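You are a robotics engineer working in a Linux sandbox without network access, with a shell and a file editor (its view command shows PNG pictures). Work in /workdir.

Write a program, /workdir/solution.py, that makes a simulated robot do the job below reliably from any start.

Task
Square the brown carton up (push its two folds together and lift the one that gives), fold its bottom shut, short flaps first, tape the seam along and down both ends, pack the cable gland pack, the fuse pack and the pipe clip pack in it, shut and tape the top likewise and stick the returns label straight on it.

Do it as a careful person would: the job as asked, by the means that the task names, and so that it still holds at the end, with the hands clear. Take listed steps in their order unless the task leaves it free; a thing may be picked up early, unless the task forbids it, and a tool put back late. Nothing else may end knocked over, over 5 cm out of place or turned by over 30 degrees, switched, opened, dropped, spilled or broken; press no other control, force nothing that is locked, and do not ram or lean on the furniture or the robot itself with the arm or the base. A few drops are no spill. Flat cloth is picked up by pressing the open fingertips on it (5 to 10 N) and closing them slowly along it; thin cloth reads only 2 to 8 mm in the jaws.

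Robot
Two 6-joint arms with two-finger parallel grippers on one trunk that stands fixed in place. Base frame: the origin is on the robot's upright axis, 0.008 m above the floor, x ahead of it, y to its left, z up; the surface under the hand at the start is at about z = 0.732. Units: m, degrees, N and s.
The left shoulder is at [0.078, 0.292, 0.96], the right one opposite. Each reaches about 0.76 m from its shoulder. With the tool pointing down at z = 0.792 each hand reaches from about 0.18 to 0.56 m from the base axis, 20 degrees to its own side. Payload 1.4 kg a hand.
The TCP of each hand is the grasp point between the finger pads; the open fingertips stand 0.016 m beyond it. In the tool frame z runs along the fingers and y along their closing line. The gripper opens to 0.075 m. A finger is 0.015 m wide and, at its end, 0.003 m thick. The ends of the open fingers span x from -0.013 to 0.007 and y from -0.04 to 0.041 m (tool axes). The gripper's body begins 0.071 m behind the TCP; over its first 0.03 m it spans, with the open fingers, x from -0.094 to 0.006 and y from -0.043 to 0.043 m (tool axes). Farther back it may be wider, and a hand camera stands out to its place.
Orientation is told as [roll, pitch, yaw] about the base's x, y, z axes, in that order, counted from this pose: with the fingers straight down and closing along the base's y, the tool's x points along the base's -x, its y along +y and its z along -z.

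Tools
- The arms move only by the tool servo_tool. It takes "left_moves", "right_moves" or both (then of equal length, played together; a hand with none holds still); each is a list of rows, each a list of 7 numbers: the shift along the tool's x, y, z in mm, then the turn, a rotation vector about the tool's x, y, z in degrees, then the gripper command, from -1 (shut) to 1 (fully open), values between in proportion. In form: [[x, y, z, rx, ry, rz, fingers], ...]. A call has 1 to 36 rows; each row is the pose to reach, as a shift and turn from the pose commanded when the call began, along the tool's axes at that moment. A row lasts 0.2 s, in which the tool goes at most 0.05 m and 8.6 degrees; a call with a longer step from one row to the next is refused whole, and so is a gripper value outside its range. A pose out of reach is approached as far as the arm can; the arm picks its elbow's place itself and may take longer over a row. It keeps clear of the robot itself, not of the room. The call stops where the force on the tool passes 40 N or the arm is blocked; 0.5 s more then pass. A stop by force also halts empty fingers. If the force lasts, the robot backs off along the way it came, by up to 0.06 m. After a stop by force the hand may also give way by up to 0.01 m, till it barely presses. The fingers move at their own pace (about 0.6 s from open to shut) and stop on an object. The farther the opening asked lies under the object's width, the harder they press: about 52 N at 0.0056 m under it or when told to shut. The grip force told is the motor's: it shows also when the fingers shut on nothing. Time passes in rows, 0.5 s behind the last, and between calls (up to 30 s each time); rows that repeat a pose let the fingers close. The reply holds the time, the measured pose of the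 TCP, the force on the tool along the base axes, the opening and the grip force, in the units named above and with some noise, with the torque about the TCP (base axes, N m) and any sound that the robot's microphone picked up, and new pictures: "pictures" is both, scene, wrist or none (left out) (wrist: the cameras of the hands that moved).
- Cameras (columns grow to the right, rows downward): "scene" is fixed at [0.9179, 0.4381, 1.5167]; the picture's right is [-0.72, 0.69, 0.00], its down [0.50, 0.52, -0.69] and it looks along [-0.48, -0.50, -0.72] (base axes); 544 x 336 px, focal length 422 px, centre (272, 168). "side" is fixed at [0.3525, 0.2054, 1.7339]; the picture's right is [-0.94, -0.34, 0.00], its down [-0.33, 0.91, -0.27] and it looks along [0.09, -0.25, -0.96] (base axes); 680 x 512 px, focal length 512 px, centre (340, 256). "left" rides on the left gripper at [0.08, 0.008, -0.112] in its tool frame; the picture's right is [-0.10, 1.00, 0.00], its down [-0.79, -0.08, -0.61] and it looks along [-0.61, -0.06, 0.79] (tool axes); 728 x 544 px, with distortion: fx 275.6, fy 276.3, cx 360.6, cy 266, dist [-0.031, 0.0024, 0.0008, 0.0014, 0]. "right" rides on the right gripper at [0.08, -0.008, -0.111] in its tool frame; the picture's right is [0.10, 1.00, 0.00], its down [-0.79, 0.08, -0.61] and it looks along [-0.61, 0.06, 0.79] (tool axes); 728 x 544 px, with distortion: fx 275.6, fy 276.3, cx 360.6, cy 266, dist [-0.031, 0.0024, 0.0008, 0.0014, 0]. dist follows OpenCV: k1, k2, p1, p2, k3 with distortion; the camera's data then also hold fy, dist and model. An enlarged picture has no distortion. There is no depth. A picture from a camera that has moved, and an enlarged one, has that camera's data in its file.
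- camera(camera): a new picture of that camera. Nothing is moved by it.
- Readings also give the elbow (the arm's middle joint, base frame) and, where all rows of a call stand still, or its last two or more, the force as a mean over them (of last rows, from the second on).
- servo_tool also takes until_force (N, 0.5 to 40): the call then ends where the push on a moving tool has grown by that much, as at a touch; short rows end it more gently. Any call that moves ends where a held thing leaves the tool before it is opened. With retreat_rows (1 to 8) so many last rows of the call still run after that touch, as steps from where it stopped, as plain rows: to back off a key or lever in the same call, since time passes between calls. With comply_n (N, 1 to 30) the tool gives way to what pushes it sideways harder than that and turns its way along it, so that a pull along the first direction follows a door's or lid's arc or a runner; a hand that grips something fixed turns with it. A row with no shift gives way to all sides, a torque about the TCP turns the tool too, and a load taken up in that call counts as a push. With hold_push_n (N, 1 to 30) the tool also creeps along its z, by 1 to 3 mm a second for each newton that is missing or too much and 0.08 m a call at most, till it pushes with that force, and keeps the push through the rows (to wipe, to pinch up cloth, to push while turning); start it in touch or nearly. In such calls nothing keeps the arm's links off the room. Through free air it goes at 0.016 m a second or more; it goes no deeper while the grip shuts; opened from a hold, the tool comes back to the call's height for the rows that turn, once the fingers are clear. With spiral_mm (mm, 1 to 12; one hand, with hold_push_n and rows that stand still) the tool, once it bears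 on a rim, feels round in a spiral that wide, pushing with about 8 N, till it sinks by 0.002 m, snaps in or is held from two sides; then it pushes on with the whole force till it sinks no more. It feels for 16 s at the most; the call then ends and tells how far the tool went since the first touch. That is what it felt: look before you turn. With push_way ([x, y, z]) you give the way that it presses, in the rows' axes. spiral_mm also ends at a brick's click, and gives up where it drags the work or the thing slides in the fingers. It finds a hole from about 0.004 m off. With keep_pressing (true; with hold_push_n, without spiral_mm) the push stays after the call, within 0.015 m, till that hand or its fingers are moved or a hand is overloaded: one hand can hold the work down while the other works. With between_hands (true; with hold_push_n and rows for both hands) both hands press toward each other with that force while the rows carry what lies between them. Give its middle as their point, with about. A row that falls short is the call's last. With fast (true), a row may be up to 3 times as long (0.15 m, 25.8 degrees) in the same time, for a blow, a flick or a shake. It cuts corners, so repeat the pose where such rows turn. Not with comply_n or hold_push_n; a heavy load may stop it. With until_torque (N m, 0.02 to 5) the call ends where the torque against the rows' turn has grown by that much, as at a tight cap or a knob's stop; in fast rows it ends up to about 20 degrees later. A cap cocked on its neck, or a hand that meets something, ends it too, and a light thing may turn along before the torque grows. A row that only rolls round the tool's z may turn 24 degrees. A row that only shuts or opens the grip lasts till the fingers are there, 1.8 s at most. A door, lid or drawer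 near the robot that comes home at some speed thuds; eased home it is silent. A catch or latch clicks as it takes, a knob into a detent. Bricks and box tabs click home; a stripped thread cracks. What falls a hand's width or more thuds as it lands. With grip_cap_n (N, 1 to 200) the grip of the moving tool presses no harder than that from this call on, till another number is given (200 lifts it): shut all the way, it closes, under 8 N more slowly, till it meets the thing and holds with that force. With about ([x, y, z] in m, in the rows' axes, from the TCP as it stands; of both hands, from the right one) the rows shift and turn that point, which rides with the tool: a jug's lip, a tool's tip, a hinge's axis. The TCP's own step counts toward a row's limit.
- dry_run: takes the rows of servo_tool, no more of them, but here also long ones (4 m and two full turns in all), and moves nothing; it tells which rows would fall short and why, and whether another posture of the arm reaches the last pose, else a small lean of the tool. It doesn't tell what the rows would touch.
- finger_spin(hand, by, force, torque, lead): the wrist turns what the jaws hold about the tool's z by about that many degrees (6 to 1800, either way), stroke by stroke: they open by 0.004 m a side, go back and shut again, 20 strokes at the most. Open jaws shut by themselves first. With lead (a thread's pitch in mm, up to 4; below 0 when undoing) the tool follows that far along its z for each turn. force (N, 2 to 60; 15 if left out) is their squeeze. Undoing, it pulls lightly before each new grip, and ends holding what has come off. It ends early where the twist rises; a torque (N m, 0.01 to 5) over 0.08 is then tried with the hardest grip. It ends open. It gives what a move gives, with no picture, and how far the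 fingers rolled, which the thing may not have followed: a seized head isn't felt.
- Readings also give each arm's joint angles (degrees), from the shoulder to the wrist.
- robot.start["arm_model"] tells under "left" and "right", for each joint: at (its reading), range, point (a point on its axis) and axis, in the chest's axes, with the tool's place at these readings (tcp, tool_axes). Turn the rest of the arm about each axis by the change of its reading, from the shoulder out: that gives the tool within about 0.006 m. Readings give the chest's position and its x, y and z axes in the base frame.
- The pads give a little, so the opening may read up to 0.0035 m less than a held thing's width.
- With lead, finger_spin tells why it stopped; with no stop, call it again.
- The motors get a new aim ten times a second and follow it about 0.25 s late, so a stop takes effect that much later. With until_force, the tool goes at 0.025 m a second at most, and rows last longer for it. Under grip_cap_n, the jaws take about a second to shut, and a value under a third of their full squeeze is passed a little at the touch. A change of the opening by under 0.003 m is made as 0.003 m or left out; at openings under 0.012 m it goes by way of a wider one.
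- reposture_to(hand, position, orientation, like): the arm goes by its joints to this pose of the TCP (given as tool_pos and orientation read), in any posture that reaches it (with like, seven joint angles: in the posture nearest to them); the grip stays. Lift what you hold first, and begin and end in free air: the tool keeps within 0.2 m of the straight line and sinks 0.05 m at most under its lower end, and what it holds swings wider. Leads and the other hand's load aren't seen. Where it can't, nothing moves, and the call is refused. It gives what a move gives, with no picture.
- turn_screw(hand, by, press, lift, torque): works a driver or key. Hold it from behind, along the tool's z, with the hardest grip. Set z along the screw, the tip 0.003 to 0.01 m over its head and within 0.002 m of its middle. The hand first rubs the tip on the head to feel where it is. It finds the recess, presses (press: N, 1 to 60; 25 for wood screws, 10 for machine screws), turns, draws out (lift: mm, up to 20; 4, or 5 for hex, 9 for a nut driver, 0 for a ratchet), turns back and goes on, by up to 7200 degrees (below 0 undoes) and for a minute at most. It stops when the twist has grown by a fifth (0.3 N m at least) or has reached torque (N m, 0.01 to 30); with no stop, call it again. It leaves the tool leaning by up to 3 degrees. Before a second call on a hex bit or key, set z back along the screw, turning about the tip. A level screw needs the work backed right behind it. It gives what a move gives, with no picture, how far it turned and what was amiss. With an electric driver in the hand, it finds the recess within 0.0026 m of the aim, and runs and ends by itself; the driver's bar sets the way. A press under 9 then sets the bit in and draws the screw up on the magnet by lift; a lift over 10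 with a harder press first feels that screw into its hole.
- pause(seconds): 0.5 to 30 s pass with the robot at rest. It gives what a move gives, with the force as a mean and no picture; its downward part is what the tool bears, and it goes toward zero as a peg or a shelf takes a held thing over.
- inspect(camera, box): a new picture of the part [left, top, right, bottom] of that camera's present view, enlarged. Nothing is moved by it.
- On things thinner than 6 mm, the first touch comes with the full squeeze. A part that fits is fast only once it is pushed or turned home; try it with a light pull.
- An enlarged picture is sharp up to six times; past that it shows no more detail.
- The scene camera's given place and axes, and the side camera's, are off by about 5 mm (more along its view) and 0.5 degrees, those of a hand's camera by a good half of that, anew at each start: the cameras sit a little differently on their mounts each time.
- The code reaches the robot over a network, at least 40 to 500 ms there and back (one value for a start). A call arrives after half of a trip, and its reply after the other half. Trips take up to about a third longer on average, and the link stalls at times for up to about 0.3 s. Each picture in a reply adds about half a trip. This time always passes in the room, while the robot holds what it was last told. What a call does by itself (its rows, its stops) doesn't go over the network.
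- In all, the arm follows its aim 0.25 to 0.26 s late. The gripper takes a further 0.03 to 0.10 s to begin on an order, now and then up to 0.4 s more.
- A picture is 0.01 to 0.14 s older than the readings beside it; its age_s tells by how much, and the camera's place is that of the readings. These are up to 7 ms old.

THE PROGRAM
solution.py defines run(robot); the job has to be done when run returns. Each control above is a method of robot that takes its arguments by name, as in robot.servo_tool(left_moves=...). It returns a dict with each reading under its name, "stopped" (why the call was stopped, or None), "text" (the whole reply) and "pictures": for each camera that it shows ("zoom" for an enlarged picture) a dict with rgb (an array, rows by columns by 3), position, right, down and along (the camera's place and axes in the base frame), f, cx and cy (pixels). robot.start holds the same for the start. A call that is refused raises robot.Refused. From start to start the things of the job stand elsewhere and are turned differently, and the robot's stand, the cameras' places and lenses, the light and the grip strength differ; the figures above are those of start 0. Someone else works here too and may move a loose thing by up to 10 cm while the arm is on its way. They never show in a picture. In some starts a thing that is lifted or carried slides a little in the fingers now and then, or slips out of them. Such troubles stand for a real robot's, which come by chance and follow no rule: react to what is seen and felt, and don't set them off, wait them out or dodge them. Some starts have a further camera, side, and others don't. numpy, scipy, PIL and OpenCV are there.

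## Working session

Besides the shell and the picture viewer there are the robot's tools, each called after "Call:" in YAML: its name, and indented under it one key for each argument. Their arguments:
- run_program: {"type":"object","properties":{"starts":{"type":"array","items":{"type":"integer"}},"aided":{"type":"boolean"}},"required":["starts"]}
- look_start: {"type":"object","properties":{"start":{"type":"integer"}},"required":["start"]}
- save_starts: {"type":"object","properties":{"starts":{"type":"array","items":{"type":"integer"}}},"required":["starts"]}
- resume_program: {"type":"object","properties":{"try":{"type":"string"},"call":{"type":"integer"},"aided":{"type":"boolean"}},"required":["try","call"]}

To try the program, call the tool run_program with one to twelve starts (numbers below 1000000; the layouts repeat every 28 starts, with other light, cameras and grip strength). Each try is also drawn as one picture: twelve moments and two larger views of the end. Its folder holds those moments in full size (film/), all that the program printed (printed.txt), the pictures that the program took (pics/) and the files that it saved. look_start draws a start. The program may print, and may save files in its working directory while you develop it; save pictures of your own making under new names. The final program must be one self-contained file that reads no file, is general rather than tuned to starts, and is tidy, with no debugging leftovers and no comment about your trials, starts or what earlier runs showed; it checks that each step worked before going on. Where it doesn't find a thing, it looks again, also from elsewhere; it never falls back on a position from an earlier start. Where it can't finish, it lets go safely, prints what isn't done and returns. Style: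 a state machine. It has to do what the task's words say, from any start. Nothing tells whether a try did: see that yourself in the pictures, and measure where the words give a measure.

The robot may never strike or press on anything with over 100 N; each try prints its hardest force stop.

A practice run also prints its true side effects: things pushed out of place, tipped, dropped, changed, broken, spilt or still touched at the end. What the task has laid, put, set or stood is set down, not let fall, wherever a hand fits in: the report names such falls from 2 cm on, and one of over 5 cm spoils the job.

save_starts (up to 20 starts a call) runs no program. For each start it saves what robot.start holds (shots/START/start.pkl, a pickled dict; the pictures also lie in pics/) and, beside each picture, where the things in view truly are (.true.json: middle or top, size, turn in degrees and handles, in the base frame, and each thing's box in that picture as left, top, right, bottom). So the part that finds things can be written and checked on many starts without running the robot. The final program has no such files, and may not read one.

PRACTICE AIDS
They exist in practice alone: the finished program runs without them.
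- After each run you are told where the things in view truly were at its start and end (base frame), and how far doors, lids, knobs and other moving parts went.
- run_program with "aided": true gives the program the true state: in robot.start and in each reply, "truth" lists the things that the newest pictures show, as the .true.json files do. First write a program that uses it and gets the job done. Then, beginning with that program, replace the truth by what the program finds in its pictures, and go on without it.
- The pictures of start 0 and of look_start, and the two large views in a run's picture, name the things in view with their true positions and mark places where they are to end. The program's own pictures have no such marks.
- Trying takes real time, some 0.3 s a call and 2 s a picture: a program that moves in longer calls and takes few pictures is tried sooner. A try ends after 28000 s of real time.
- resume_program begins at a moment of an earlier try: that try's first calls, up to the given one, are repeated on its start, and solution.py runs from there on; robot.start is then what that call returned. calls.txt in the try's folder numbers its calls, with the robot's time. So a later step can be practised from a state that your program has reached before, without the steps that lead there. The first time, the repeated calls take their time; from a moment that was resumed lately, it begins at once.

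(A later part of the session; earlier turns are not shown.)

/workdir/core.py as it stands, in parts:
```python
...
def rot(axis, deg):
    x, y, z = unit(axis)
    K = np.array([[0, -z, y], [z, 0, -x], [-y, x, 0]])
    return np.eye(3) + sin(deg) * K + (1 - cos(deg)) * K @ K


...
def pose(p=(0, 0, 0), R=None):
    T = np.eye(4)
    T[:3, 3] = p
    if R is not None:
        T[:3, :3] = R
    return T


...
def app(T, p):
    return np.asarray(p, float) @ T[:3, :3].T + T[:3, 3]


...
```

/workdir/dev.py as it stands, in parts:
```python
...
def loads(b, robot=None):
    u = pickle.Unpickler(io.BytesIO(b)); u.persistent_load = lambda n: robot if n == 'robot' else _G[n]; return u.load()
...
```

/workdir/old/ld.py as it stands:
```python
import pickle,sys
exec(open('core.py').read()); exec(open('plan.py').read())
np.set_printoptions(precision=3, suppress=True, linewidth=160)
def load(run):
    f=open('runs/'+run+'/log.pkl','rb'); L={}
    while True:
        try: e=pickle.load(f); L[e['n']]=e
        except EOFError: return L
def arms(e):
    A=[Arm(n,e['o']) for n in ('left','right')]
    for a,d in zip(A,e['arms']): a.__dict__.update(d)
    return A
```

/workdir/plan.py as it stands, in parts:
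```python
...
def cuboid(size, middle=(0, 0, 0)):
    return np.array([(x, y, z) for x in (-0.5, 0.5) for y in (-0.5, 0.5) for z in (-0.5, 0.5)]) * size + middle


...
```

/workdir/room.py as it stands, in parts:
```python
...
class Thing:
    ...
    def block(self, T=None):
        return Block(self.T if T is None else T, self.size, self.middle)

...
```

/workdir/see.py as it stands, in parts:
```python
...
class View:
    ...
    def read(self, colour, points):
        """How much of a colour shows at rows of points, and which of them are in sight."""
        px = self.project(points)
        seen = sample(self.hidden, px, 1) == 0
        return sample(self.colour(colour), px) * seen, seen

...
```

```bash
cd /workdir && cat dev.py mk.py ld.py lay.py; cat v/lay.txt | tail -40; ps aux | grep lay.py | head -3
```

```text
# ================================================================ development harness (not part of the final program)
import pickle, io, time, traceback
np.set_printoptions(precision=3, suppress=True, linewidth=160)
_G = globals(); _print = print; _log = _pk = None
def print(*a): _print(*a, file=_log, flush=True)
def fmt(v, k=1): return ','.join(f'{x * k:.0f}' for x in v)
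class D: n = 0; truth = {}; fresh = {}; job = None; o = None; pics = 0; t0 = time.time(); views = []
class Counted:
    def __init__(s, r): s.r = r; s.start = r.start; s.Refused = r.Refused
    def __getattr__(s, name):
        def call(**kw):
            D.n += 1
            return getattr(s.r, name)(**kw)
        return call
class Pk(pickle.Pickler):
    def persistent_id(s, o):
        if isinstance(o, Counted): return 'robot'
        if isinstance(o, type) and _G.get(o.__name__) is o: return o.__name__
def dumps(o):
    f = io.BytesIO(); Pk(f).dump(o); return f.getvalue()
def loads(b, robot=None):
    u = pickle.Unpickler(io.BytesIO(b)); u.persistent_load = lambda n: robot if n == 'robot' else _G[n]; return u.load()
def _vget(v):
    d = dict(v.__dict__, colours={}); d['rgb'] = cv2.imencode('.jpg', (v.rgb / v.gains).clip(0, 255).round().astype('u1'), [1, 97, 7, 0x111111])[1]; d['hidden'] = cv2.imencode('.png', v.hidden)[1]; return d
def _vset(v, d):
    v.__dict__.update(d); v.rgb = cv2.imdecode(d['rgb'], 1).astype('f4') * v.gains; v.hidden = cv2.imdecode(d['hidden'], 0)
View.__getstate__, View.__setstate__ = _vget, _vset
def patch(cls):
    def deco(f):
        old = getattr(cls, f.__name__); setattr(cls, f.__name__, lambda s, *a, **k: f(old, s, *a, **k)); return _G.get(f.__name__)
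    return deco
def record(kind, **k): pickle.dump((kind, D.n, dumps(dict(k, truth=D.truth, fresh=list(D.fresh)))), _pk); _pk.flush()
def carton_text():
    c = D.fresh.get('brown carton')
    d = {''.join(w[0] for w in n.split()[2:]): t['now'] for n, t in D.fresh.items() if 'now' in t}
    w = d.get('lw', d.get('rw', 180 - d.get('bw', 999)))
    return 'wall %.0f ' % w + ' '.join(f'{k}={v:.0f}' for k, v in sorted(d.items()) if k[-1] == 'f' and abs(v) > 1.5) + (' @%s y%.0f t%.0f' % (fmt(c['centre'], 1000), c['yaw'], c['tilt']) if c else '')
def arm_text(a): return f"{a.name[0]} {fmt(app(a.T, a.contact), 1000)} e {fmt(a.error(), 1000)} F {fmt(a.push())} g {a.gap * 1000:.0f}"
def hooks():
    @patch(Body)
    def take(old, s, o):
        D.fresh = {t['name']: t for t in o.get('truth') or []}; D.truth.update(D.fresh); D.o = o
        if o.get('stopped'): print('!STOP', D.n, o['stopped'][:150])
        for k in o:
            if 'out of reach' in k: print('!SHORT', D.n, k[:5], str(o[k])[-90:])
        h = re.findall('heard: (.*)', o.get('text', ''))
        if h and h != ['rip']: print('!SOUND', D.n, h)
        return old(s, o) if 'left_tool_pos' in o else o
    @patch(Body)
    def play(old, s, rows, options):
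        for arm in rows[0]:
            T = np.array([r[arm][0] for r in rows]); T = T[leeway(arm.sign, T).argmin()]
            if leeway(arm.sign, T) < 0.01: print('!reach', D.n + 1, arm.name, ik(arm.sign, T)[0].round(0))
        r = old(s, rows, options)
        who = [f for f in traceback.extract_stack() if f.name not in ('play', '<lambda>', 'move', 'go')][-1]
        print(' ', D.n, who.name, ' | '.join(arm_text(a) for a in rows[0]), '#', carton_text(), 'rip' * ('heard: rip' in D.o.get('text', '')))
        record('move', arms=s.arms); return r
    @patch(Eyes)
    def view(old, s, camera, box=None):
        v = old(s, camera, box); v.n = D.n; record('view', view=v, camera=camera, arms=s.body.arms); return v
    @patch(Job)
    def enter(old, s, state):
        record('state', job=s, state=state.__name__); print('=', D.n, state.__name__, '%.0fs' % (time.time() - D.t0), carton_text())
        if state.__name__ in UNTIL and D.n > (RESUME or {'n': 0})['n']:
            UNTIL.remove(state.__name__)
            if state.__name__ not in UNTIL: return None
        try: return old(s, state)
        except Setback as e:
            print('!SETBACK', D.n, e, [f.name + ':%d' % f.lineno for f in traceback.extract_tb(e.__traceback__) if f.name not in ('enter', '<lambda>')]); raise
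def run(robot):
    global _log, _pk
    _log, _pk = open('log.txt', 'w'), open('log.pkl', 'wb'); hooks(); robot = Counted(robot)
    if RESUME:
        e = loads(RESUME['state'], robot); job, state, D.n, D.truth = e['job'], RESUME.get('as') or e['state'], RESUME['n'], e['truth']
    else: job, state = Job(robot), 'survey'
    D.job = job; job.body.take(robot.start)
    try: job.run(getattr(job, state))
    except Setback: pass
    except Exception: print('!CRASH', traceback.format_exc())
    print('= end', D.n, '%.0fs' % (time.time() - D.t0), carton_text())
"""mk.py [until=state,..] [try state[#k]] [as=state] [extra.py ..] | final"""
import sys,pickle,glob,re
def source():
    s=''.join(open(f).read() for f in ['core.py','plan.py','see.py','room.py']+sorted(glob.glob('step?.py'))+sorted(glob.glob('job?.py')))
    return s.replace('STEPS',re.findall(r'^class (\w+)',s.split('class Job(')[0],re.M)[-1])
def records(run):
    f=open('runs/'+run+'/log.pkl','rb')
    while True:
        try: yield pickle.load(f)
        except EOFError: return
if __name__=='__main__':
    A=sys.argv[1:]
    if A==['final']: open('solution.py','w').write(source()); sys.exit()
    kw=dict(a.split('=') for a in A if '=' in a); rest=[a for a in A if '=' not in a and not a.endswith('.py')]; res=None
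    if rest:
        ns=[int(l.split()[1]) for l in open('runs/%s/log.txt'%rest[0]) if l.startswith('= ') and l.split()[2]==rest[1].split('#')[0]]
        n=ns[int((rest[1]+'#0').split('#')[1])]; res={'n':n,'state':[b for k,m,b in records(rest[0]) if k=='state' and m==n and rest[1].split('#')[0].encode() in b][0],'as':kw.get('as')}; print('resume',rest[0],n)
    open('solution.py','w').write(source()+'\nRESUME=%r\nUNTIL=%r\n'%(res,kw.get('until','').split(','))+''.join(open(f).read() for f in ['dev.py']+[a for a in A if a.endswith('.py')]))
import mk,sys,glob
exec(compile(mk.source()+open('dev.py').read(),'solution.py','exec')); print=_print
def load(run,kind): return [(n,loads(b)) for k,n,b in mk.records(run) if k==kind]
def state(run,name,k=0): return [e for n,e in load(run,'state') if e['state']==name][k]
def draw(v,*shapes,w=None):
    im=(v.rgb*(1-0.4*v.hidden[...,None]*[0,1,0])).clip(0,255).astype('u1')[...,::-1].copy()
    for pieces,c in zip(shapes,[(0,255,0),(0,0,255),(255,0,255)]*9):
        for p in v.project(v.outline(pieces,0.006)[0]): cv2.circle(im,(int(p[0]+.5),int(p[1]+.5)),1,c,-1)
    return im
def sheet(ims,cols,w):
    h=w*3//4; o=[]
    for i in ims:
        k=min(w/i.shape[1],h/i.shape[0]); i=cv2.resize(i,None,fx=k,fy=k,interpolation=cv2.INTER_AREA)[:h,:w]; c=np.zeros((h,w,3),'u1'); c[:i.shape[0],:i.shape[1]]=i; o.append(c)
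    o+=[o[0]*0]*(-len(o)%cols); cv2.imwrite('v/m.png',np.vstack([np.hstack(o[i:i+cols]) for i in range(0,len(o),cols)]))
def true_pose(name,T):
    t=T[{'carton':'brown carton','tape gun':'blue tape gun'}.get(name,name)]; R=rot(Z,t['yaw'])
    p=np.array(t['centre'])+R@{'carton':[.075,0,0],'tape gun':[.038,.003,0],'leaflet':[0,-.0965,0]}.get(name,[0,0,0]); p[2]=T['fuse pack']['foot_top_z'][0]
    return pose(p,R)
def exact(T):
    ref={'':(0,0),' left wall':(-.035,0),' back wall':(.15,0),' right wall':(.185,0)}
    for e,s in (('top',1),('bottom',-1)): ref.update({' front %s flap'%e:(0,s*.088),' back %s flap'%e:(.15,s*.088),' left %s flap'%e:(-.035,s*.0845),' right %s flap'%e:(.185,s*.0845)})
    a=np.array([(*v,0) for k,v in ref.items() if 'brown carton'+k in T])-[.075,0,0]; b=np.array([T['brown carton'+k]['centre'] for k in ref if 'brown carton'+k in T])
    r=least_squares(lambda x:(app(place(x,0),a)-b)[:,:2].ravel(),[*b.mean(0)[:2],T['brown carton']['yaw']]); return np.r_[r.x,T['brown carton']['centre'][2]-.002]
exec(open('ld.py').read()); import json
L={}
for s in range(28):
    T={t['name']:t for f in glob.glob(f'shots/{s}/pics/*.true.json') for t in json.load(open(f))['things']}
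    d=pickle.load(open(f'shots/{s}/start.pkl','rb')); r=Room(); A=[Arm(n,d) for n in ('left','right')]; r.z=z=T['fuse pack']['foot_top_z'][0]
    if 'brown carton' not in T:
        a,b=(np.array(T['brown carton %s wall'%k]['centre']) for k in ('left','back')); T['brown carton']=dict(centre=[*(a+(b-a)*35/185)[:2],z+.002],yaw=heading(b-a))
    x0=exact(T); r.flat.T=place(x0,z); placed=app(r.flat.T,r.flat.pieces); V=[]
    for c,p in d['pictures'].items():
        v=View(p)
        for a in A: v.hide(a.balls(a.q))
        v.hide(SHELF); v.balance(app(r.flat.T,cuboid((.3,.18,0))))
        x,sh=fit([v],lambda x:app(v.T@nudge(x)@inv(v.T),placed),'brown',np.zeros(6),[.01]*3+[3]*3,(.04,.02,.008,.004))
        if sh>.6: v.T=v.T@inv(nudge(x))
        if sh>.6 or c in('scene','side'): V.append(v)
    r.find_edge(V)
    for th in [r.label]+r.packs: th.T=true_pose(th.name,T)
    for th in (r.gun,r.leaflet): th.find(V,z,0.0)
    L[s]=r; f=lambda t:fmt(t[:2,3],100)+',%.0f'%heading(t[:,0])
    print(s,'%.0f/%.0f'%(-100*r.inset([0,-.12,0])/r.edge[0,0],heading(r.edge[:,0])),f(r.gun.T)*(s==16),end='; ')
    if 0: print(s,'flat',f(r.flat.T),'gun',f(r.gun.T),'leaf',f(r.leaflet.T),'label',f(r.label.T),'edge %.0f/%.0f'%(-100*r.inset([0,-.12,0])/r.edge[0,0],heading(r.edge[:,0])),'in',fmt([r.inset(t.T[:3,3]) for t in (r.flat,r.gun,r.leaflet,r.label)],100))
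open('lay.pkl','wb').write(dumps(L))
0 26/-7 ; 1 32/-1 ; 2 24/-7 ; 3 27/-2 ; 4 27/-9 ; 5 29/0 ; 6 35/10 ; 7 26/4 ; 8 5/0 ; 9 31/13 ; 10 24/5 ; 11 25/-7 ; 12 24/3 ; 13 26/9 ; 14 32/-2 ; 15 26/7 ; 16 29/0 62,-57,64; 17 28/-3 ; 18 27/-11 ; 19 27/-1 ; 20 27/13 ; 21 14/0 ; 22 25/7 ; 23 26/2 ; 24 26/-13 ; 25 12/2 ; 26 21/-11 ; 27 40/-13 ; agent     8010  0.0  0.0   4320  2644 ?        S    02:50   0:00 grep lay.py
```

```bash
cd /workdir && cat old/s1.py old/s3.py old/s4.py
```

```text
def square(b, top=140):
    C = flat_frame(b); cx = C[:3, 0]
    def tip(p, t, off, s):
        R = aim([s * sin(t), 0, -cos(t)], x=[0, -1, 0])
        return C @ pose(np.array(p) - R @ [0, -s * off, 0.016], R)
    tl, tr, gl, gr = 20, 25, 0.004, 0.015; ol, orr = gl / 2 + 0.003, gr / 2 + 0.003
    b.move(Way(tip([-0.12, 0, 0.1], tl, ol, 1), gap=gl), Way(tip([0.27, 0, 0.1], tr, orr, -1), gap=gr))
    b.move(tip([-0.12, 0, 0.002], tl, ol, 1), tip([0.27, 0, 0.007], tr, orr, -1), speed=0.1); b.rep()
    for f, h in ((6, 0), (10, 0), (10, 0.02), (14, 0.025), (18, 0.03), (22, 0.03)):
        b.move(Way(tip([-0.112, 0, 0.004], tl, ol, 1), f * cx - 5 * Z), Way(tip([0.262, 0, h + 0.009], tr, orr, -1), -f * cx + (1 if h else -4) * Z), speed=0.1)
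        w = b.angles((f, h)); b.rep()
        if w > 6: break
    def shape(a, f, back=False):
        ph = max(0, a - 70) * 0.6 if not back else max(0, a - 95) * 0.9
        h = np.array([0.11 + 0.04 * min(1, a / 50) - 0.06 * ph / 42, 0, 0.004])
        L = h + 0.22 * np.array([-cos(ph), 0, sin(ph)]); R = h + 0.15 * np.array([cos(a - ph), 0, sin(a - ph)])
        d = unit(R - L); F = f * C[:3, :3] @ d; k = np.interp(a, [20, 70], [0, 1])
        return (Way(tip(L - 0.004 * d, np.interp(a, [30, 70, 140], [20, 35, 48]), ol, 1), F + (0.5 if ph else -F[2] - 1) * Z),
                Way(tip(R - 0.004 * k * d, np.interp(a, [0, 70, 140], [25, 50, 58]), orr * (1 - k), -1), -F, gap=0.015 + 0.01 * (a > 40)))
    for a, f in ((12, 14), (20, 10), (35, 7), (55, 5), (70, 5), (90, 5), (110, 5), (125, 5), (top, 5)):
        b.move(*shape(a, f), speed=0.1); b.rep(a); b.angles()
    b.zoom('scene', app(C, [0.08, 0, 0.15]), 0.3)
    for a, f in ((120, 3), (95, 1.5), (85, 0.5)):
        b.move(*shape(a, f, True), speed=0.1); b.rep(a); b.angles()
    b.move(shifted(b.left.goal, -0.04 * cx + 0.02 * Z), shifted(b.right.goal, 0.05 * cx), speed=0.05); b.angles()
    b.take(b.robot.pause(seconds=5)); b.angles()
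    b.zoom('scene', app(C, [0.08, 0, 0.1]), 0.3)
def stand2(b, B0, B1, arm):
    def hold(B, bend, psi, back=0.0):
        return flap_frame(B, 1, -bend) @ pose([0, 0, 0.058], rot(X, psi)) @ pose([0, 0, back], aim(-Z, x=-Y))
    def lifted(B, up):
        B = B.copy(); B[2, 3] = b.mem['z'] + np.abs(B[2, :3]) @ [0.114, 0.079, 0.126] + up; return B
    tipped = lambda a: turned(B1, app(B1, [0, -0.079, -0.126]), B1[:3, 0], a)
    opts = []
    for psi in range(-40, 41, 10):
        first = hold(B0, 0, psi); first = turned(first, first[:3, 3], B0[:3, 0], -20)
        last = hold(tipped(22), 0, psi)
        opts.append([shifted(first, 0.06 * B0[:3, 2]), first] + [hold(lifted(blend(B0, B1, t), 0.012), 0, psi) for t in (0.25, 0.4, 0.55, 0.72)] + [last, pose(hold(B1, 0, psi)[:3, 3], last[:3, :3])])
    O = clutter(b)
    P = choose(arm, np.array(opts), [O] * 8, 0.05)
    O = O + [Block(B0, (0.25, 0.16, 0.25))]
    b.travel(b.left, pose([0.35, 0.3, 1.0], rpy(0, -30, -20)), O)
    b.travel(arm, P[0], O, 0.05); b.angles()
    b.go(arm, [P[1], Way(shifted(P[1], 0.015 * Z), gap=0.018)], speed=0.1); b.rep('', arm); b.angles()
    b.grip(arm, 0, 20); b.rep('', arm); b.angles()
    arm.carry(1.0)
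    b.go(arm, list(P[2:6]), speed=0.12); b.rep('', arm); b.angles()
    arm.carry()
    b.go(arm, P[6], speed=0.06); b.rep('', arm); b.angles()
    b.go(arm, [Way(blend(P[6], P[7], t), gap=0.008 + 0.02 * t) for t in (0.25, 0.5, 0.75, 1)], speed=0.05); b.rep('', arm); b.angles()
    b.go(arm, [Way(P[7], gap=0.06), P[7] @ pose([0, 0, -0.07])], speed=0.1); b.rep('', arm); b.angles()


def fold_pair(b, B, sides, angles, gaps, others, r=0.057, shift=0.0, force=9):
    plans = {}; extra = [[] for _ in angles]
    def scene(a):
        A = list(others)
        for s in sides: A[s] = min(a, 135)
        return clutter(b) + carton_blocks(B, A)
    for arm, side in list(zip(b.arms, sides))[::-1]:
        pts = [app(flap_frame(B, side, a), [0.003, shift[arm is b.right], r]) for a in angles]
        O = [scene(a) + e for a, e in zip(angles, extra)]
        want = unit(-Z - 0.5 * flap_frame(B, side)[:3, 0])
        out = flap_frame(B, side)[:3, 0]; facing = ATTITUDES[:, :, 1] @ out
        R = ATTITUDES[np.abs(facing) > 0.7]; facing = R[:, :, 1] @ out
        options = at(pts, R); options[..., :3, 3] -= (np.sign(facing)[:, None] * R[:, :, 1])[:, None] * np.array(gaps)[:, None] / 2
        P = choose(arm, options, O, gaps, 2 * (1 - R[:, :, 2] @ want) + 3 * (R[:, :, 0] @ out) ** 2)
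        extra = [[Balls(arm.balls(ik(arm.sign, T)[0], g))] for T, g in zip(P, gaps)]
        plans[arm] = [Way(T, -min(force, a / 5) * flap_frame(B, side, a)[:3, 0], g) for T, a, g in zip(P, angles, gaps)]
    return plans, scene(angles[0])
def straddle(B, roll, pitch, gap, d, up):
    H = flap_frame(B, 1, roll)
    R = aim(cos(pitch) * B[:3, 0] - sin(pitch) * H[:3, 2], x=-H[:3, 2])
    inner = app(B, [-0.078, 0.075 - d, 0.051 + up])
    return pose(inner + gap / 2 * H[:3, 0] - R @ [0.01, 0, 0.016], R)
def others(arm, P, gaps):
    return [[Balls(arm.balls(ik(arm.sign, T)[0], g) * [1, 1, 1, 1.3])] for T, g in zip(P, np.broadcast_to(gaps, len(P)))]
def cover(B, a, pitch, yaw=0, x=-0.06, r=0.05):
    gap = min(0.075, 2 * (0.075 - r * sin(a)))
    R = rot(Z, yaw) @ aim(cos(pitch) * B[:3, 0] - sin(pitch) * Z, x=-B[:3, 0] - Z)
    return Way(pose(app(B, [x, 0, 0.0525 + r * cos(a)]) - R @ [0.011, 0, 0.016], R), gap=gap)
def longs(b, B, rest=75):
    L, R = b.arms; C = clutter(b); by = B[:3, 1]
    scene = lambda s, a1=0, a2=0: C + carton_blocks(B, (s, a1, s, a2))
    steps = [(15, 0.065, 0.022, 0.10), (15, 0.065, 0.022, 0.03), (15, 0.065, 0.02, 0), (35, 0.035, 0.011, 0), (60, 0.01, 0.007, 0.002)]
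    gaps = [s[1] for s in steps]
    loose = lambda O: O[:len(C) + 3] + O[len(C) + 4:]
    S = choose(L, np.array([[straddle(B, r, p, g, d, u) for r, g, d, u in steps] for p in range(10, 56, 5)]), [scene(rest), scene(rest), scene(92), loose(scene(92)), loose(scene(92, 0, 30))], gaps)
    pts = [app(B, [0.065, -0.02, 0.049 + u]) for u in (0.09, 0.035, 0, 0, 0)]
    lean = 1 + ATTITUDES[:, 2, 2]
    P = choose(R, at(pts, ATTITUDES), [o + e for o, e in zip([scene(rest), scene(rest), scene(92), scene(92, 30), scene(92, 55)], others(L, S, gaps))], 0, 2 * lean)
    A = (0, 0, 15, 30, 45, 60, 75, 90)
    pts = [app(flap_frame(B, 3, a), [0.003 if i else 0.03, -0.005, 0.06]) for i, a in enumerate(A)]
    Q = choose(R, at(pts, ATTITUDES), [scene(90, 58, a) + others(L, S[-1:], 0)[0] for a in A], 0, 2 * (1 - ATTITUDES[:, :, 2] @ unit(by - Z)))
    b.travel(R, P[0], scene(rest), 0); b.travel(L, S[0], scene(rest), gaps[0])
    for k in range(1, 5):
        assert b.move(Way(S[k], -2 * Z * (k > 1), gaps[k]), Way(P[k], -2 * Z * (k > 1)), speed=0.08); b.angles()
    b.grip(L, 0, 25); b.rep(); b.angles()
    b.move(Way(S[4], -6 * Z), P[0], speed=0.1); b.angles()
    b.travel(R, Q[0], scene(90, 58), 0)
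    b.go(R, Q[1], speed=0.06); b.settle(R, blocked=[by])
    L.carry(contact=app(inv(S[4]), app(B, [-0.005, 0.06, 0.06])))
    for a, r, f in ((3, .06, 4), (8, .06, 7), (15, .061, 9), (25, .062, 10), (35, .063, 10), (50, .062, 9), (65, .06, 8), (80, .06, 8), (90, .06, 9)):
        H = flap_frame(B, 3, a); F = -f * H[:3, 0]
        assert b.move(Way(S[4], -3 * Z - (F @ by) * by), Way(at(app(H, [0.003, -0.005, r]), Q[1][:3, :3])[0], F), speed=0.06)
        b.rep(a); b.angles()
        assert b.fresh['brown carton front bottom flap']['now'] > a - 22
    L.carry()
    b.zoom('scene', B[:3, 3] + 0.05 * Z, 0.2)
    H = flap_frame(B, 1, 40); back = turned(S[4], H[:3, 3], H[:3, 1], 22)
    b.move([Way(back, gap=0.008), Way(shifted(back, 0.010 * H[:3, 0] + 0.008 * Z), gap=0.05)], Way(Q[-1], -13 * Z), speed=0.06, rest=2); b.angles()
    b.move(L.goal @ pose([0, 0, -0.07]), speed=0.1); b.angles()
    g = 0.05
    def press(a, up=0):
        T = cover(B, 90, 45).T
        return shifted(T, app(flap_frame(B, 1, a), [0.003, 0.06, 0.052]) - app(flap_frame(B, 1, 90), [0.003, 0.06, 0.052]) + up * Z)
    b.travel(L, press(15, 0.04), scene(90, 35, 90), g)
    for a in (15, 35, 50, 70, 90):
        b.go(L, Way(press(a), -np.interp(a, [35, 70], [0, 5]) * flap_frame(B, 1, a)[:3, 0]), speed=0.08); b.rep(a); b.angles()
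    b.move(Way(press(90), -13 * Z), Q[-1], speed=0.05); b.go(R, shifted(Q[-1], 0.06 * Z - 0.03 * by)); b.rep(); b.angles()
    b.zoom('scene', B[:3, 3] + 0.05 * Z, 0.2)
```

```bash
cd /workdir && cat p1.py old/s5.py old/s6.py old/e9.py
```

```text
ROLLER = np.array([0.105, -0.0555, 0.029])
GUN_BALLS = np.array([(0.03 * cos(a), 0.03 * sin(a), 0.029, 0.031) for a in range(0, 360, 60)]
                     + [(0.07, -0.04, 0.029, 0.028), (0.092, -0.05, 0.015, 0.016), (0.092, -0.05, 0.043, 0.016)]
                     + [(x, -0.02, 0.029, 0.018) for x in (-0.08, -0.11, -0.14, -0.17)])


def gun_grip(tau, gx=-0.085, flip=True, z=0.02):
    return pose([gx, -0.02, z], aim([sin(tau), 0, -cos(tau)], y=[0, -1 if flip else 1, 0]))


def gun_at(B, x, z, pitch):
    R = aim(-Y, x=cos(45 - pitch) * X - sin(45 - pitch) * Z)
    return B @ pose(np.array([x, 0, z]) - R @ ROLLER, R)


def with_gun(arm, grip):
    import copy
    arm = copy.copy(arm); H = inv(grip)
    arm.carry(4.3, app(H, [0, -0.01, 0.029]), app(H, ROLLER), np.column_stack([app(H, GUN_BALLS[:, :3]), GUN_BALLS[:, 3]]))
    return arm


def short_gap(angle):
    return np.interp(angle, [60, 100], [0.05, 0])


def short_poses(B, side, R, angles):
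    poses = at([app(flap_frame(B, side, a), [0.003, 0, 0.057]) + 0.012 * B[:3, 1] for a in angles], R)
    outer = np.sign(R[..., 1] @ flap_frame(B, side)[:3, 0])[..., None] * R[..., 1]
    poses[..., :3, 3] -= outer[..., None, :] * short_gap(angles)[:, None] / 2
    return poses


def plan_shorts(arms, B, around):
    options, angles = [], (0, 60, 90, 120)
    obstacles = [around + carton_blocks(B, (None, 0, None, 0))] * len(angles)
    for arm, side in zip(arms, (2, 0)):
        out = flap_frame(B, side)[:3, 0]
        R, off = leaning(-Z - 0.5 * out, 55)
        keep = (np.abs(R[:, :, 1] @ out) > 0.65) & (R[:, :, 2] @ out < 0.2)
        options.append(Options(arm, short_poses(B, side, R[keep], angles), obstacles, short_gap(angles),
                               (2 * off + 3 * (R[:, :, 0] @ out) ** 2)[keep]))
    return together(*options)


STRADDLE = [(15, 0.065, 0.022, 0.10), (15, 0.065, 0.022, 0.03), (15, 0.065, 0.02, 0), (35, 0.035, 0.011, 0), (60, 0.01, 0.007, 0.002)]


def straddle(B, pitch, roll, gap, d, up):
    H = flap_frame(B, 1, roll)
    R = aim(cos(pitch) * B[:3, 0] - sin(pitch) * H[:3, 2], x=-H[:3, 2] - B[:3, 0])
    inner = app(B, [-0.078, 0.075 - d, 0.051 + up])
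    return pose(inner + gap / 2 * H[:3, 0] - R @ [0.01, 0, 0.016], R)


def cover(B, pitch, yaw=0, x=-0.06):
    R = rot(Z, yaw) @ aim(cos(pitch) * B[:3, 0] - sin(pitch) * Z, x=-B[:3, 0] - Z)
    return pose(app(B, [x, 0, 0.0525]) - R @ [0.011, 0, 0.016], R)


def plan_longs(arms, B, around):
    left, right = arms

    def scene(short, far=0, near=0):
        return around + carton_blocks(B, (short, far, short, near))

    pitches = np.arange(10, 61, 5)
    astride = Options(left, [[straddle(B, p, *s) for s in STRADDLE] for p in pitches],
                      [scene(75), scene(75), scene(92), scene(92, None), scene(92, None, 30)], [s[1] for s in STRADDLE])
    R, off = leaning(-Z, 65)
    hold = Options(right, at([app(B, [0.065, -0.02, 0.049 + u]) for u in (0.09, 0.035, 0, 0, 0)], R),
                   [scene(75), scene(75), scene(92), scene(92, 30), scene(92, 55)], 0, 2 * off)
    astride, hold = together(astride, hold)
    R, off = leaning(B[:3, 1] - Z, 45)
    angles = (0, 0, 45, 90)
    points = [app(flap_frame(B, 3, a), [0.003 if k else 0.03, -0.005, 0.06]) for k, a in enumerate(angles)]
    push = Options(right, at(points, R), [scene(90, 58, a) for a in angles], 0, 2 * off).best(astride.balls[-1])
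    return astride, hold, push


START = [(0.15, -0.003, -35), (0.126, 0.06, -35), (0.10, 0.065, -18), (0.04, 0.065, -18)]
FINISH = [(-0.10, 0.065, -18), (-0.128, 0.06, 5), (-0.126, -0.003, 5)]


def plan_tape(arms, B, around, grip):
    left, right = arms[0], with_gun(arms[1], grip)
    start = Options(right, [[gun_at(B, *w) @ grip for w in START]], [around] * len(START), 0.022).best()
    finish = Options(right, [[gun_at(B, *w) @ grip for w in FINISH]], [around] * len(FINISH), 0.022).best()
    shut = around + carton_blocks(B, (90,) * 4)
    ways = [(p, y) for p in range(30, 66, 5) for y in range(-30, 31, 10)]
    both = Options(left, [[cover(B, p, y)] for p, y in ways], [shut], 0.04, np.array([(y / 40) ** 2 for p, y in ways])).best(start.balls.reshape(1, -1, 4))
    R, off = leaning(-Z, 72)
    spots = [app(B, [x, 0.06, 0.0525]) for x in (-0.09, -0.04, 0.02)]
    corner = Options(left, at(spots, R).reshape(-1, 1, 4, 4), [shut], 0, np.repeat(off, len(spots)), 1000).best(finish.balls.reshape(1, -1, 4))
    return start, both, finish, corner
ROLLER = np.array([0.105, -0.0555, 0.029])
GUN_BALLS = np.array([(0.03 * cos(a), 0.03 * sin(a), 0.029, 0.031) for a in range(0, 360, 60)] + [(0.07, -0.04, 0.029, 0.028), (0.092, -0.05, 0.015, 0.016), (0.092, -0.05, 0.043, 0.016)] + [(x, -0.02, 0.029, 0.018) for x in (-0.08, -0.11, -0.14, -0.17)])
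def gun_grip(tau, gx=-0.085, flip=True, z=0.02):
    return pose([gx, -0.02, z], aim([sin(tau), 0, -cos(tau)], y=[0, -1 if flip else 1, 0]))
def gun_at(p, t, pitch):
    R = aim(cross(Z, t), x=-(cos(45 - pitch) * t + sin(45 - pitch) * Z))
    return pose(p - R @ ROLLER, R)
def look_pose(b, arm, p, O, dist=0.3, want=-Z):
    along = unit([-0.61, -0.06 * arm.sign, 0.79])
    return choose(arm, at(p, ATTITUDES, np.array([0.08, 0.008 * arm.sign, -0.112]) + dist * along), [O], arm.gap, 4 * (1 - ATTITUDES @ along @ want))[0]
def pick_gun(b, G, flip, O, taus=(20,), then=None):
    R = b.right
    opts = np.array([[g @ gun_grip(t, flip=flip) for g in [shifted(G, 0.07 * Z), G] + ([shifted(then, 0.02 * Z), then] if then is not None else [])] for t in taus])
    P = choose(R, opts, [clutter(b, False)] * opts.shape[1], 0.05)
    b.travel(R, P[0], O + [Block(G, (0.3, 0.13, 0.06), (-0.038, -0.003, 0.03))], 0.05)
    b.go(R, P[1], speed=0.1); b.settle(R); b.grip(R, 0); b.rep('gun', R)
    H = inv(P[1]) @ G
    R.carry(4.3, app(H, [0, -0.01, 0.029]), app(H, ROLLER), np.column_stack([app(H, GUN_BALLS[:, :3]), GUN_BALLS[:, 3]]))
    b.mem['H'] = inv(H)
    if then is None: return b.go(R, P[0], speed=0.1)
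    b.go(R, [shifted(P[1], 0.02 * Z), P[2]], speed=0.1); b.go(R, P[3], speed=0.04); R.carry(); b.grip(R, 0.05); b.go(R, shifted(P[3], 0.07 * Z))
def rays(c, px):
    px = np.asarray(px, float).reshape(-1, 1, 2)
    K = np.array([[c['f'], 0, c['cx']], [0, c.get('fy', c['f']), c['cy']], [0, 0, 1]])
    u = cv2.undistortPoints(px, K, np.array(c.get('dist', [0.0] * 5), float))[:, 0]
    return u[:, :1] * c['right'] + u[:, 1:] * c['down'] + c['along']
def ground(c, px, z):
    d = rays(c, px); return c['position'] + d * (z - c['position'][2]) / d[:, 2:]
def see_gun(c, z):
    hsv = cv2.cvtColor(np.asarray(c['rgb'], np.uint8), cv2.COLOR_RGB2HSV)
    n, lab, st, _ = cv2.connectedComponentsWithStats(cv2.morphologyEx(cv2.inRange(hsv, (95, 110, 50), (125, 255, 255)), cv2.MORPH_CLOSE, np.ones((3, 3))))
    hub = handle = None
    for k in range(1, n):
        if st[k, 4] < 200: continue
        px = np.argwhere(lab == k)[:, ::-1]; P = ground(c, px, z + 0.053)[:, :2].astype(np.float32)
        m, size, a = cv2.minAreaRect(P * 1000); print(m, size)
        if min(size) > 55 and max(size) < 95: hub = np.array(m) / 1000
        if min(size) < 55 and 90 < max(size) < 160: handle = np.array(cv2.minAreaRect(ground(c, px, z + 0.029)[:, :2].astype(np.float32) * 1000)[0]) / 1000
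    return pose([*hub, z], rot(Z, heading(hub - handle) - heading([0.123, 0.02])))
class Taper:
    def __init__(s, b, B):
        s.b, s.B, s.R, s.t = b, B, b.right, -B[:3, 0]
    def W(s, x, z, pitch, f=(0, 0)):
        return Way(gun_at(app(s.B, [x, 0, z]), s.t, pitch) @ s.b.mem['H'], f[0] * s.B[:3, 0] + f[1] * Z)
    def say(s, tag):
        R, B = s.R, s.B; h = re.findall('heard: (.*)', s.b.o['text'])
        print(s.b.robot.n, tag, fmt(app(inv(B), app(R.T, R.contact)), 1000), 'e', fmt(B[:3, :3].T @ R.error(), 1000), 'F', *(B[:3, :3].T @ R.push()).round(1), *h)
        return h
    def step(s, x, z, pitch, f=(0, 0), blocked=(), tag='', speed=0.03):
        if blocked is not None: s.R.correct(blocked)
        assert s.b.go(s.R, s.W(x, z, pitch, f), speed=speed)
        return s.say(tag)
    def shot(s, x=0.1, r=0.08): s.b.zoom('scene', app(s.B, [x, 0, 0.03]), r); s.b.angles()
def run(robot):
    b = Dev(robot); L, R = b.arms; B = b.mem['B']; T = Taper(b, B); off = pose([-0.004, 0.002, 0.008]); B0 = B @ inv(off)
    B1 = shifted(turned(B0, app(B0, [0.06, 0, 0]), Z, 27), [0.0, -0.03, 0]); T1 = Taper(b, B1 @ off)
    O = clutter(b, False) + carton_blocks(B0, (90,) * 4)
    bb = np.array([R.balls(ik(-1, T1.W(*w).T)[0]) for w in ((-0.105, 0.07, -18), (-0.13, 0.06, 0), (-0.126, 0.0, 3), (-0.135, 0.0, -30))]); bb[:, :48, 3] += 0.02
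    P = choose(L, at([app(B1, [-0.09, 0.06, 0.047 + u]) for u in (0.015, 0)], ATTITUDES), [carton_blocks(B1, (90,) * 4) + [Balls(bb.reshape(-1, 4))]] * 2, 0)
    T.step(-0.07, 0.085, -30)
    P0 = at([app(B0, [-0.09, 0.06, 0.047 + u]) for u in (0.025, 0)], P[0][:3, :3])
    b.travel(L, P0[0], O, 0); b.settle(L); b.go(L, [P0[1], Way(P0[1], -3 * Z)], speed=0.04, rest=2)
    b.move(Way(P[1], -2 * Z + 2 * unit(P[1][:3, 3] - P0[1][:3, 3])), T1.W(-0.07, 0.085, -30), speed=0.04); b.rep('', L); b.angles()
    b.go(L, Way(shifted(L.goal, L.error() * [1, 1, 0]), -12 * Z)); b.angles()
    c = b.truth['brown carton']; B = pose(c['centre'], rot(Z, c['yaw'])) @ pose([0, 0.077, 0]) @ off; b.mem['B'] = B; T = Taper(b, B); t = T.t
    for x, z, p in ((-0.11, 0.07, -15), (-0.122, 0.068, -8), (-0.132, 0.06, 0), (-0.132, 0.045, 3)): T.step(x, z, p)
    T.step(-0.126, 0.044, 3, (2, 0), [t])
    for z in np.arange(0.044, -0.002, -0.009): T.step(-0.126, z, 3, (5.5, 0), [t])
    b.angles()
    for p in range(-2, -36, -4):
        x = -0.114 - max(0.012, 0.026 * sin(45 - p) - 0.012 * cos(45 - p))
        if 'snap' in ''.join(T.step(x, z, p, (5.5, 0), [t], tag=p)): break
    else:
        for f in (7, 9):
            if 'snap' in ''.join(T.step(x, z, p, (f, 0), [t], tag=f)): break
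    T.step(x, z, p, (0, 0), [t]); T.step(x - 0.03, z, -15); b.angles()
    b.cam('left')
```

```bash
cd /workdir && cat old/e12.py old/p2.py old/e14.py old/e15.py; ls old; cat last.sh show.sh; ls runs | tail -20
```

```text
def turn(b, B, there, around, f=7):
    L, R = b.arms; path = quarter_turn(B, there, b.mem['z'])
    P, Q = plan_turn(b.arms, path, around); print(P.cost, Q.cost)
    O = around + [Block(B, (0.228, 0.158, 0.178), (0, 0, 0.0365))]
    b.travel(R, Q.poses[0], O, 0); b.travel(L, P.poses[0], O, 0.06); b.settle(L, R)
    def ways(ks, f, w=0.5): return [[Way(p.poses[k], s * f * path[k][:3, 0] + w * Z) for k in ks] for p, s in ((P, 1), (Q, -1))]
    b.move(*ways([1], 0, 0), speed=0.06); b.rep(); b.angles()
    b.move(*ways([1], 3, 0)); b.move(*ways([1], f, 0)); b.rep(); b.angles()
    for ks in ((2,), (3,), (4,), (5,), (6,), (7,)):
        b.move(*ways(ks, f), speed=0.06); b.rep(); b.angles()
    b.move(*ways([7], 3, 0)); b.move(*ways([7], 0, 0)); b.move(*ways([8], 0, 0), speed=0.06); b.angles()
    print('want', fmt(app(path[-1], [0, 0, 0]), 1000), 'is', box_now(b))
    return path[-1]
def run(robot):
    b = Dev(robot); L, R = b.arms; z = b.mem['z']
    B = pose([0.509, -0.079, z + 0.079], rot(Z, -50) @ rot(X, 90))
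    O = clutter(b, False) + [Block(b.mem['G'], (0.3, 0.13, 0.06), (-0.038, -0.003, 0.03))]
    B = turn(b, B, pose([0.46, -0.12, 0.8], rot(Z, -50)), O)
    b.mem['B'] = B; b.cam('scene'); b.save()


def resting(B, table, lift=0.0):
    """The carton, shut at its -z end, raised or lowered until it stands on the table."""
    corners = np.array([(0, y, z) for y in (-0.079, 0.079) for z in (-0.0525, 0.1255)])
    return shifted(B, (table + lift - app(B, corners)[:, 2].min()) * Z)


def quarter_turn(B, there, table):
    lifts = [(0, 0), (0, 0), (0.15, 0.02), (0.4, 0.02), (0.6, 0.02), (0.85, 0.02), (1, 0.01), (1, 0), (1, 0)]
    return [resting(blend(B, there, t), table, lift) for t, lift in lifts]


def plan_turn(arms, path, around):
    """The left hand turns the carton with two fingertips on an end wall; a right fingertip is the axle."""
    left, right = arms
    offs = [0.03] + [0] * (len(path) - 2) + [0.03]
    obstacles = [around + [Block(B, (0.228, 0.158, 0.178), (0, 0, 0.0365))] for B in path]
    ways = [(spin, tilt) for spin in range(0, 360, 10) for tilt in (-45, -30, -15, 10, 18, 26)]
    poses = []
    for spin, tilt in ways:
        R = rot(X, spin) @ rot(Y, 90 + tilt)
        corner = R @ [0.011 if tilt < 0 else -0.004, 0, 0.016]
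        poses.append([B @ pose([-0.114 - off, 0, 0] - corner, R) for B, off in zip(path, offs)])
    R, off = leaning(-path[0][:3, 0] - path[-1][:3, 0], 68)
    points = [app(B, [0.114 + off, 0, 0.005]) for B, off in zip(path, offs)]
    return together(Options(left, poses, obstacles, 0.06), Options(right, at(points, R), obstacles, 0, off))
def label_grip(tilt, side, slant=0, depth=0.013):
    R = rot(Z, slant) @ aim([0, cos(tilt), -sin(tilt)], x=[side, 0, 0])
    return pose(np.array([0, -0.057 + depth, 0]) - R @ (TIP + [0.003, 0, 0]), R)
def lab(b, tag):
    t = b.fresh.get('returns label'); print(b.robot.n, tag, t and (fmt(t['centre'], 1000), fmt(t['size'], 1000), t['yaw'], t['tilt'], fmt(t['foot_top_z'], 1000)), 'gap %.1f' % (b.left.gap * 1000))
def run(robot):
    b = Dev(robot); L, R = b.arms; z = b.mem['z']
    B = pose([0.392, -0.0945, z + 0.1265], rot(Z, -70)); b.mem['B'] = B
    t = b.truth['returns label']; F = pose(t['centre'], rot(Z, t['yaw']))
    b.truth.pop('returns label')
    O = clutter(b, False) + carton_blocks(B, (90,) * 4)
    ways = [(t, s, a) for t in (15, 20, 25, 30, 35, 40, 45) for s in (1, -1) for a in (0,)]
    P = Options(L, [[F @ pose(d) @ label_grip(*w) for d in ((0, -0.035, 0.0), (0, 0, 0))] for w in ways], [O, O], 0.02, np.array([w[0] / 30 for w in ways])).best()
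    print(P.cost, P.poses[0][:3, :3], leeway(1, P.poses))
    b.zoom('scene', F[:3, 3], 0.1)
    b.travel(L, P.poses[0], O, 0.02); b.settle(L); b.cam('left')
    b.go(L, P.poses[1], speed=0.04); b.settle(L); b.zoom('scene', F[:3, 3], 0.1); lab(b, 'in')
    b.grip(L, 0, 20); lab(b, 'grip'); b.zoom('scene', F[:3, 3], 0.1); b.cam('left')
    for d in ((0, -0.005, 0.015), (0, -0.01, 0.04), (0, -0.02, 0.08), (0, -0.03, 0.14)):
        b.go(L, shifted(P.poses[1], F[:3, :3] @ d), speed=0.04); b.rep('', L); lab(b, d); b.zoom('scene', F[:3, 3] + d[2] / 2 * Z, 0.13)
    b.cam('left'); b.mem['LG'] = inv(F) @ P.poses[1]; b.save()
def label_grip(tilt, side, slant=0, depth=0.013):
    R = rot(Z, slant) @ aim([0, cos(tilt), -sin(tilt)], x=[side, 0, 0])
    return pose(np.array([0, -0.057 + depth, 0]) - R @ (TIP + [0.003, 0, 0]), R)
def lab(b, tag):
    t = b.fresh.get('returns label'); print(b.robot.n, tag, t and (fmt(t['centre'], 1000), fmt(t['size'], 1000), t['yaw'], t['tilt'], fmt(t['foot_top_z'], 1000)), 'gap %.1f' % (b.left.gap * 1000))
def run(robot):
    b = Dev(robot); L, R = b.arms; B = b.mem['B']; P = L.goal; Q = R.goal; bx = B[:3, 0]
    b.go(R, Way(Q, -13 * Z)); b.grip(L, 0.012)
    for d in (0.005, 0.01, 0.015, 0.02, 0.03, 0.05):
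        b.go(L, shifted(P, -d * bx), speed=0.03); b.rep('', L); lab(b, d)
    b.go(L, shifted(P, -0.1 * bx + 0.05 * Z))
    b.go(R, [Q, shifted(Q, 0.025 * Z)], speed=0.04); lab(b, 'up'); Q = shifted(Q, -0.043 * bx)
    b.go(R, [shifted(Q, 0.025 * Z), Q, Way(Q, -7 * Z), Q, shifted(Q, 0.025 * Z)], speed=0.04); b.go(R, shifted(Q, [-0.1, -0.1, 0.1])); lab(b, 'done'); b.angles()
    b.zoom('scene', app(B, [0, 0.03, 0.05]), 0.1); b.zoom('scene', [0.72, -0.2, 0.8], 0.13)
base.py
cal1.py
cal2.py
camerr.py
core.py
dev.py
e1.py
e10.py
e11.py
e12.py
e13.py
e14.py
e15.py
e16.py
e2.py
e3.py
e4.py
e5.py
e6.py
e7.py
e8.py
e9.py
fake.py
fr.py
g.py
guard.py
k1.py
k2.py
kin.py
ld.py
map1.py
map2.py
mk.py
mont.py
p1.py
p2.py
plan.py
plan_old.py
s1.py
s2.py
s3.py
s4.py
s5.py
s6.py
see.py
sheet.py
solution.py
summ.py
t.py
top.py
viz.py
#!/bin/bash
ls -dt /workdir/runs/* | head -1
#!/bin/bash
rm -f v/m.png
# show.sh cols width pattern
d=$(/workdir/last.sh); python3 /workdir/mont.py /workdir/v/m.png $1 $2 $(ls $d/pics/*.png | grep -v '/000_' | grep -E "${3:-.}")
051_start22
052_start22
053_start22
054_start22
055_start22
056_start22
057_start22
058_start22
059_start22
060_start22
061_start22
062_start22
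063_start1
063_start13
063_start22
063_start7
064_start20
064_start24
064_start27
064_start8
```

View /workdir/start0/pics/000_scene.png

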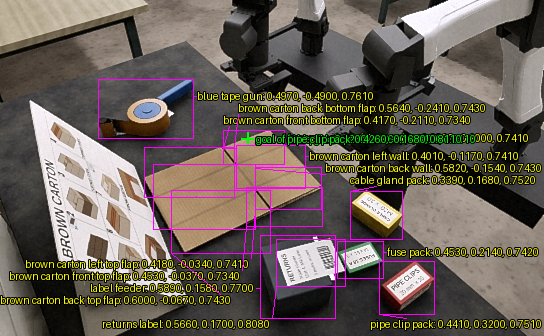

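```bash
cd /workdir && export OMP_NUM_THREADS=1 && cat > maps.py <<'E'
def board(r,extra=(),title='',S=300):
    im=np.full((int(1.0*S),int(1.4*S),3),255,'u1')
    px=lambda p:np.int32(np.stack([(0.6-np.asarray(p)[...,1])*S,(1.0-np.asarray(p)[...,0])*S],-1))
    def poly(P,c,fill=False):
        h=cv2.convexHull(px(P).reshape(-1,2))
        cv2.fillConvexPoly(im,h,c) if fill else cv2.polylines(im,[h],True,c,1)
    cv2.line(im,*[tuple(int(v) for v in px(app(r.edge,[0,y,0]))) for y in(-1,1)],(0,0,0),1)
    for t,c in zip([r.flat,r.gun,r.label,r.leaflet]+r.packs,[(170,200,230),(255,120,0),(90,90,90),(200,200,200),(0,220,220),(0,200,0),(0,0,220)]):
        b=t.block(); poly(app(b.T,cuboid(2*b.half)),c,True)
    cv2.arrowedLine(im,tuple(map(int,px(r.flat.T[:3,3]))),tuple(map(int,px(app(r.flat.T,[0,.1,0])))),(0,0,0),1)
    cv2.line(im,tuple(map(int,px(r.gun.T[:3,3]))),tuple(map(int,px(app(r.gun.T,[-.18,-.02,0])))),(0,0,0),2)
    for y in(-.3,.3): cv2.circle(im,tuple(map(int,px([.06,y]))),4,(0,0,0),-1); cv2.circle(im,tuple(map(int,px([.06,y]))),int(.486*S),(220,220,220),1)
    for P,c in extra: poly(P,c)
    cv2.putText(im,title,(3,14),0,.45,(0,0,0),1); im[-1]=0; im[:,-1]=0
    return im
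E
cat > t.py <<'E'
exec(open('ld.py').read()); exec(open('maps.py').read())
L=loads(open('lay.pkl','rb').read())
B=pose((.46,-.12,0),rot(Z,-50))
ims=[board(r,[(app(B,cuboid((.228,.158,0))),(200,0,200))],str(s),S=230) for s,r in L.items()]
cv2.imwrite('v/m.png',np.vstack([np.hstack((ims+[ims[0]*0]*2)[i:i+5]) for i in range(0,28,5)]))
E
python3 t.py
```

```text
(no output)
```

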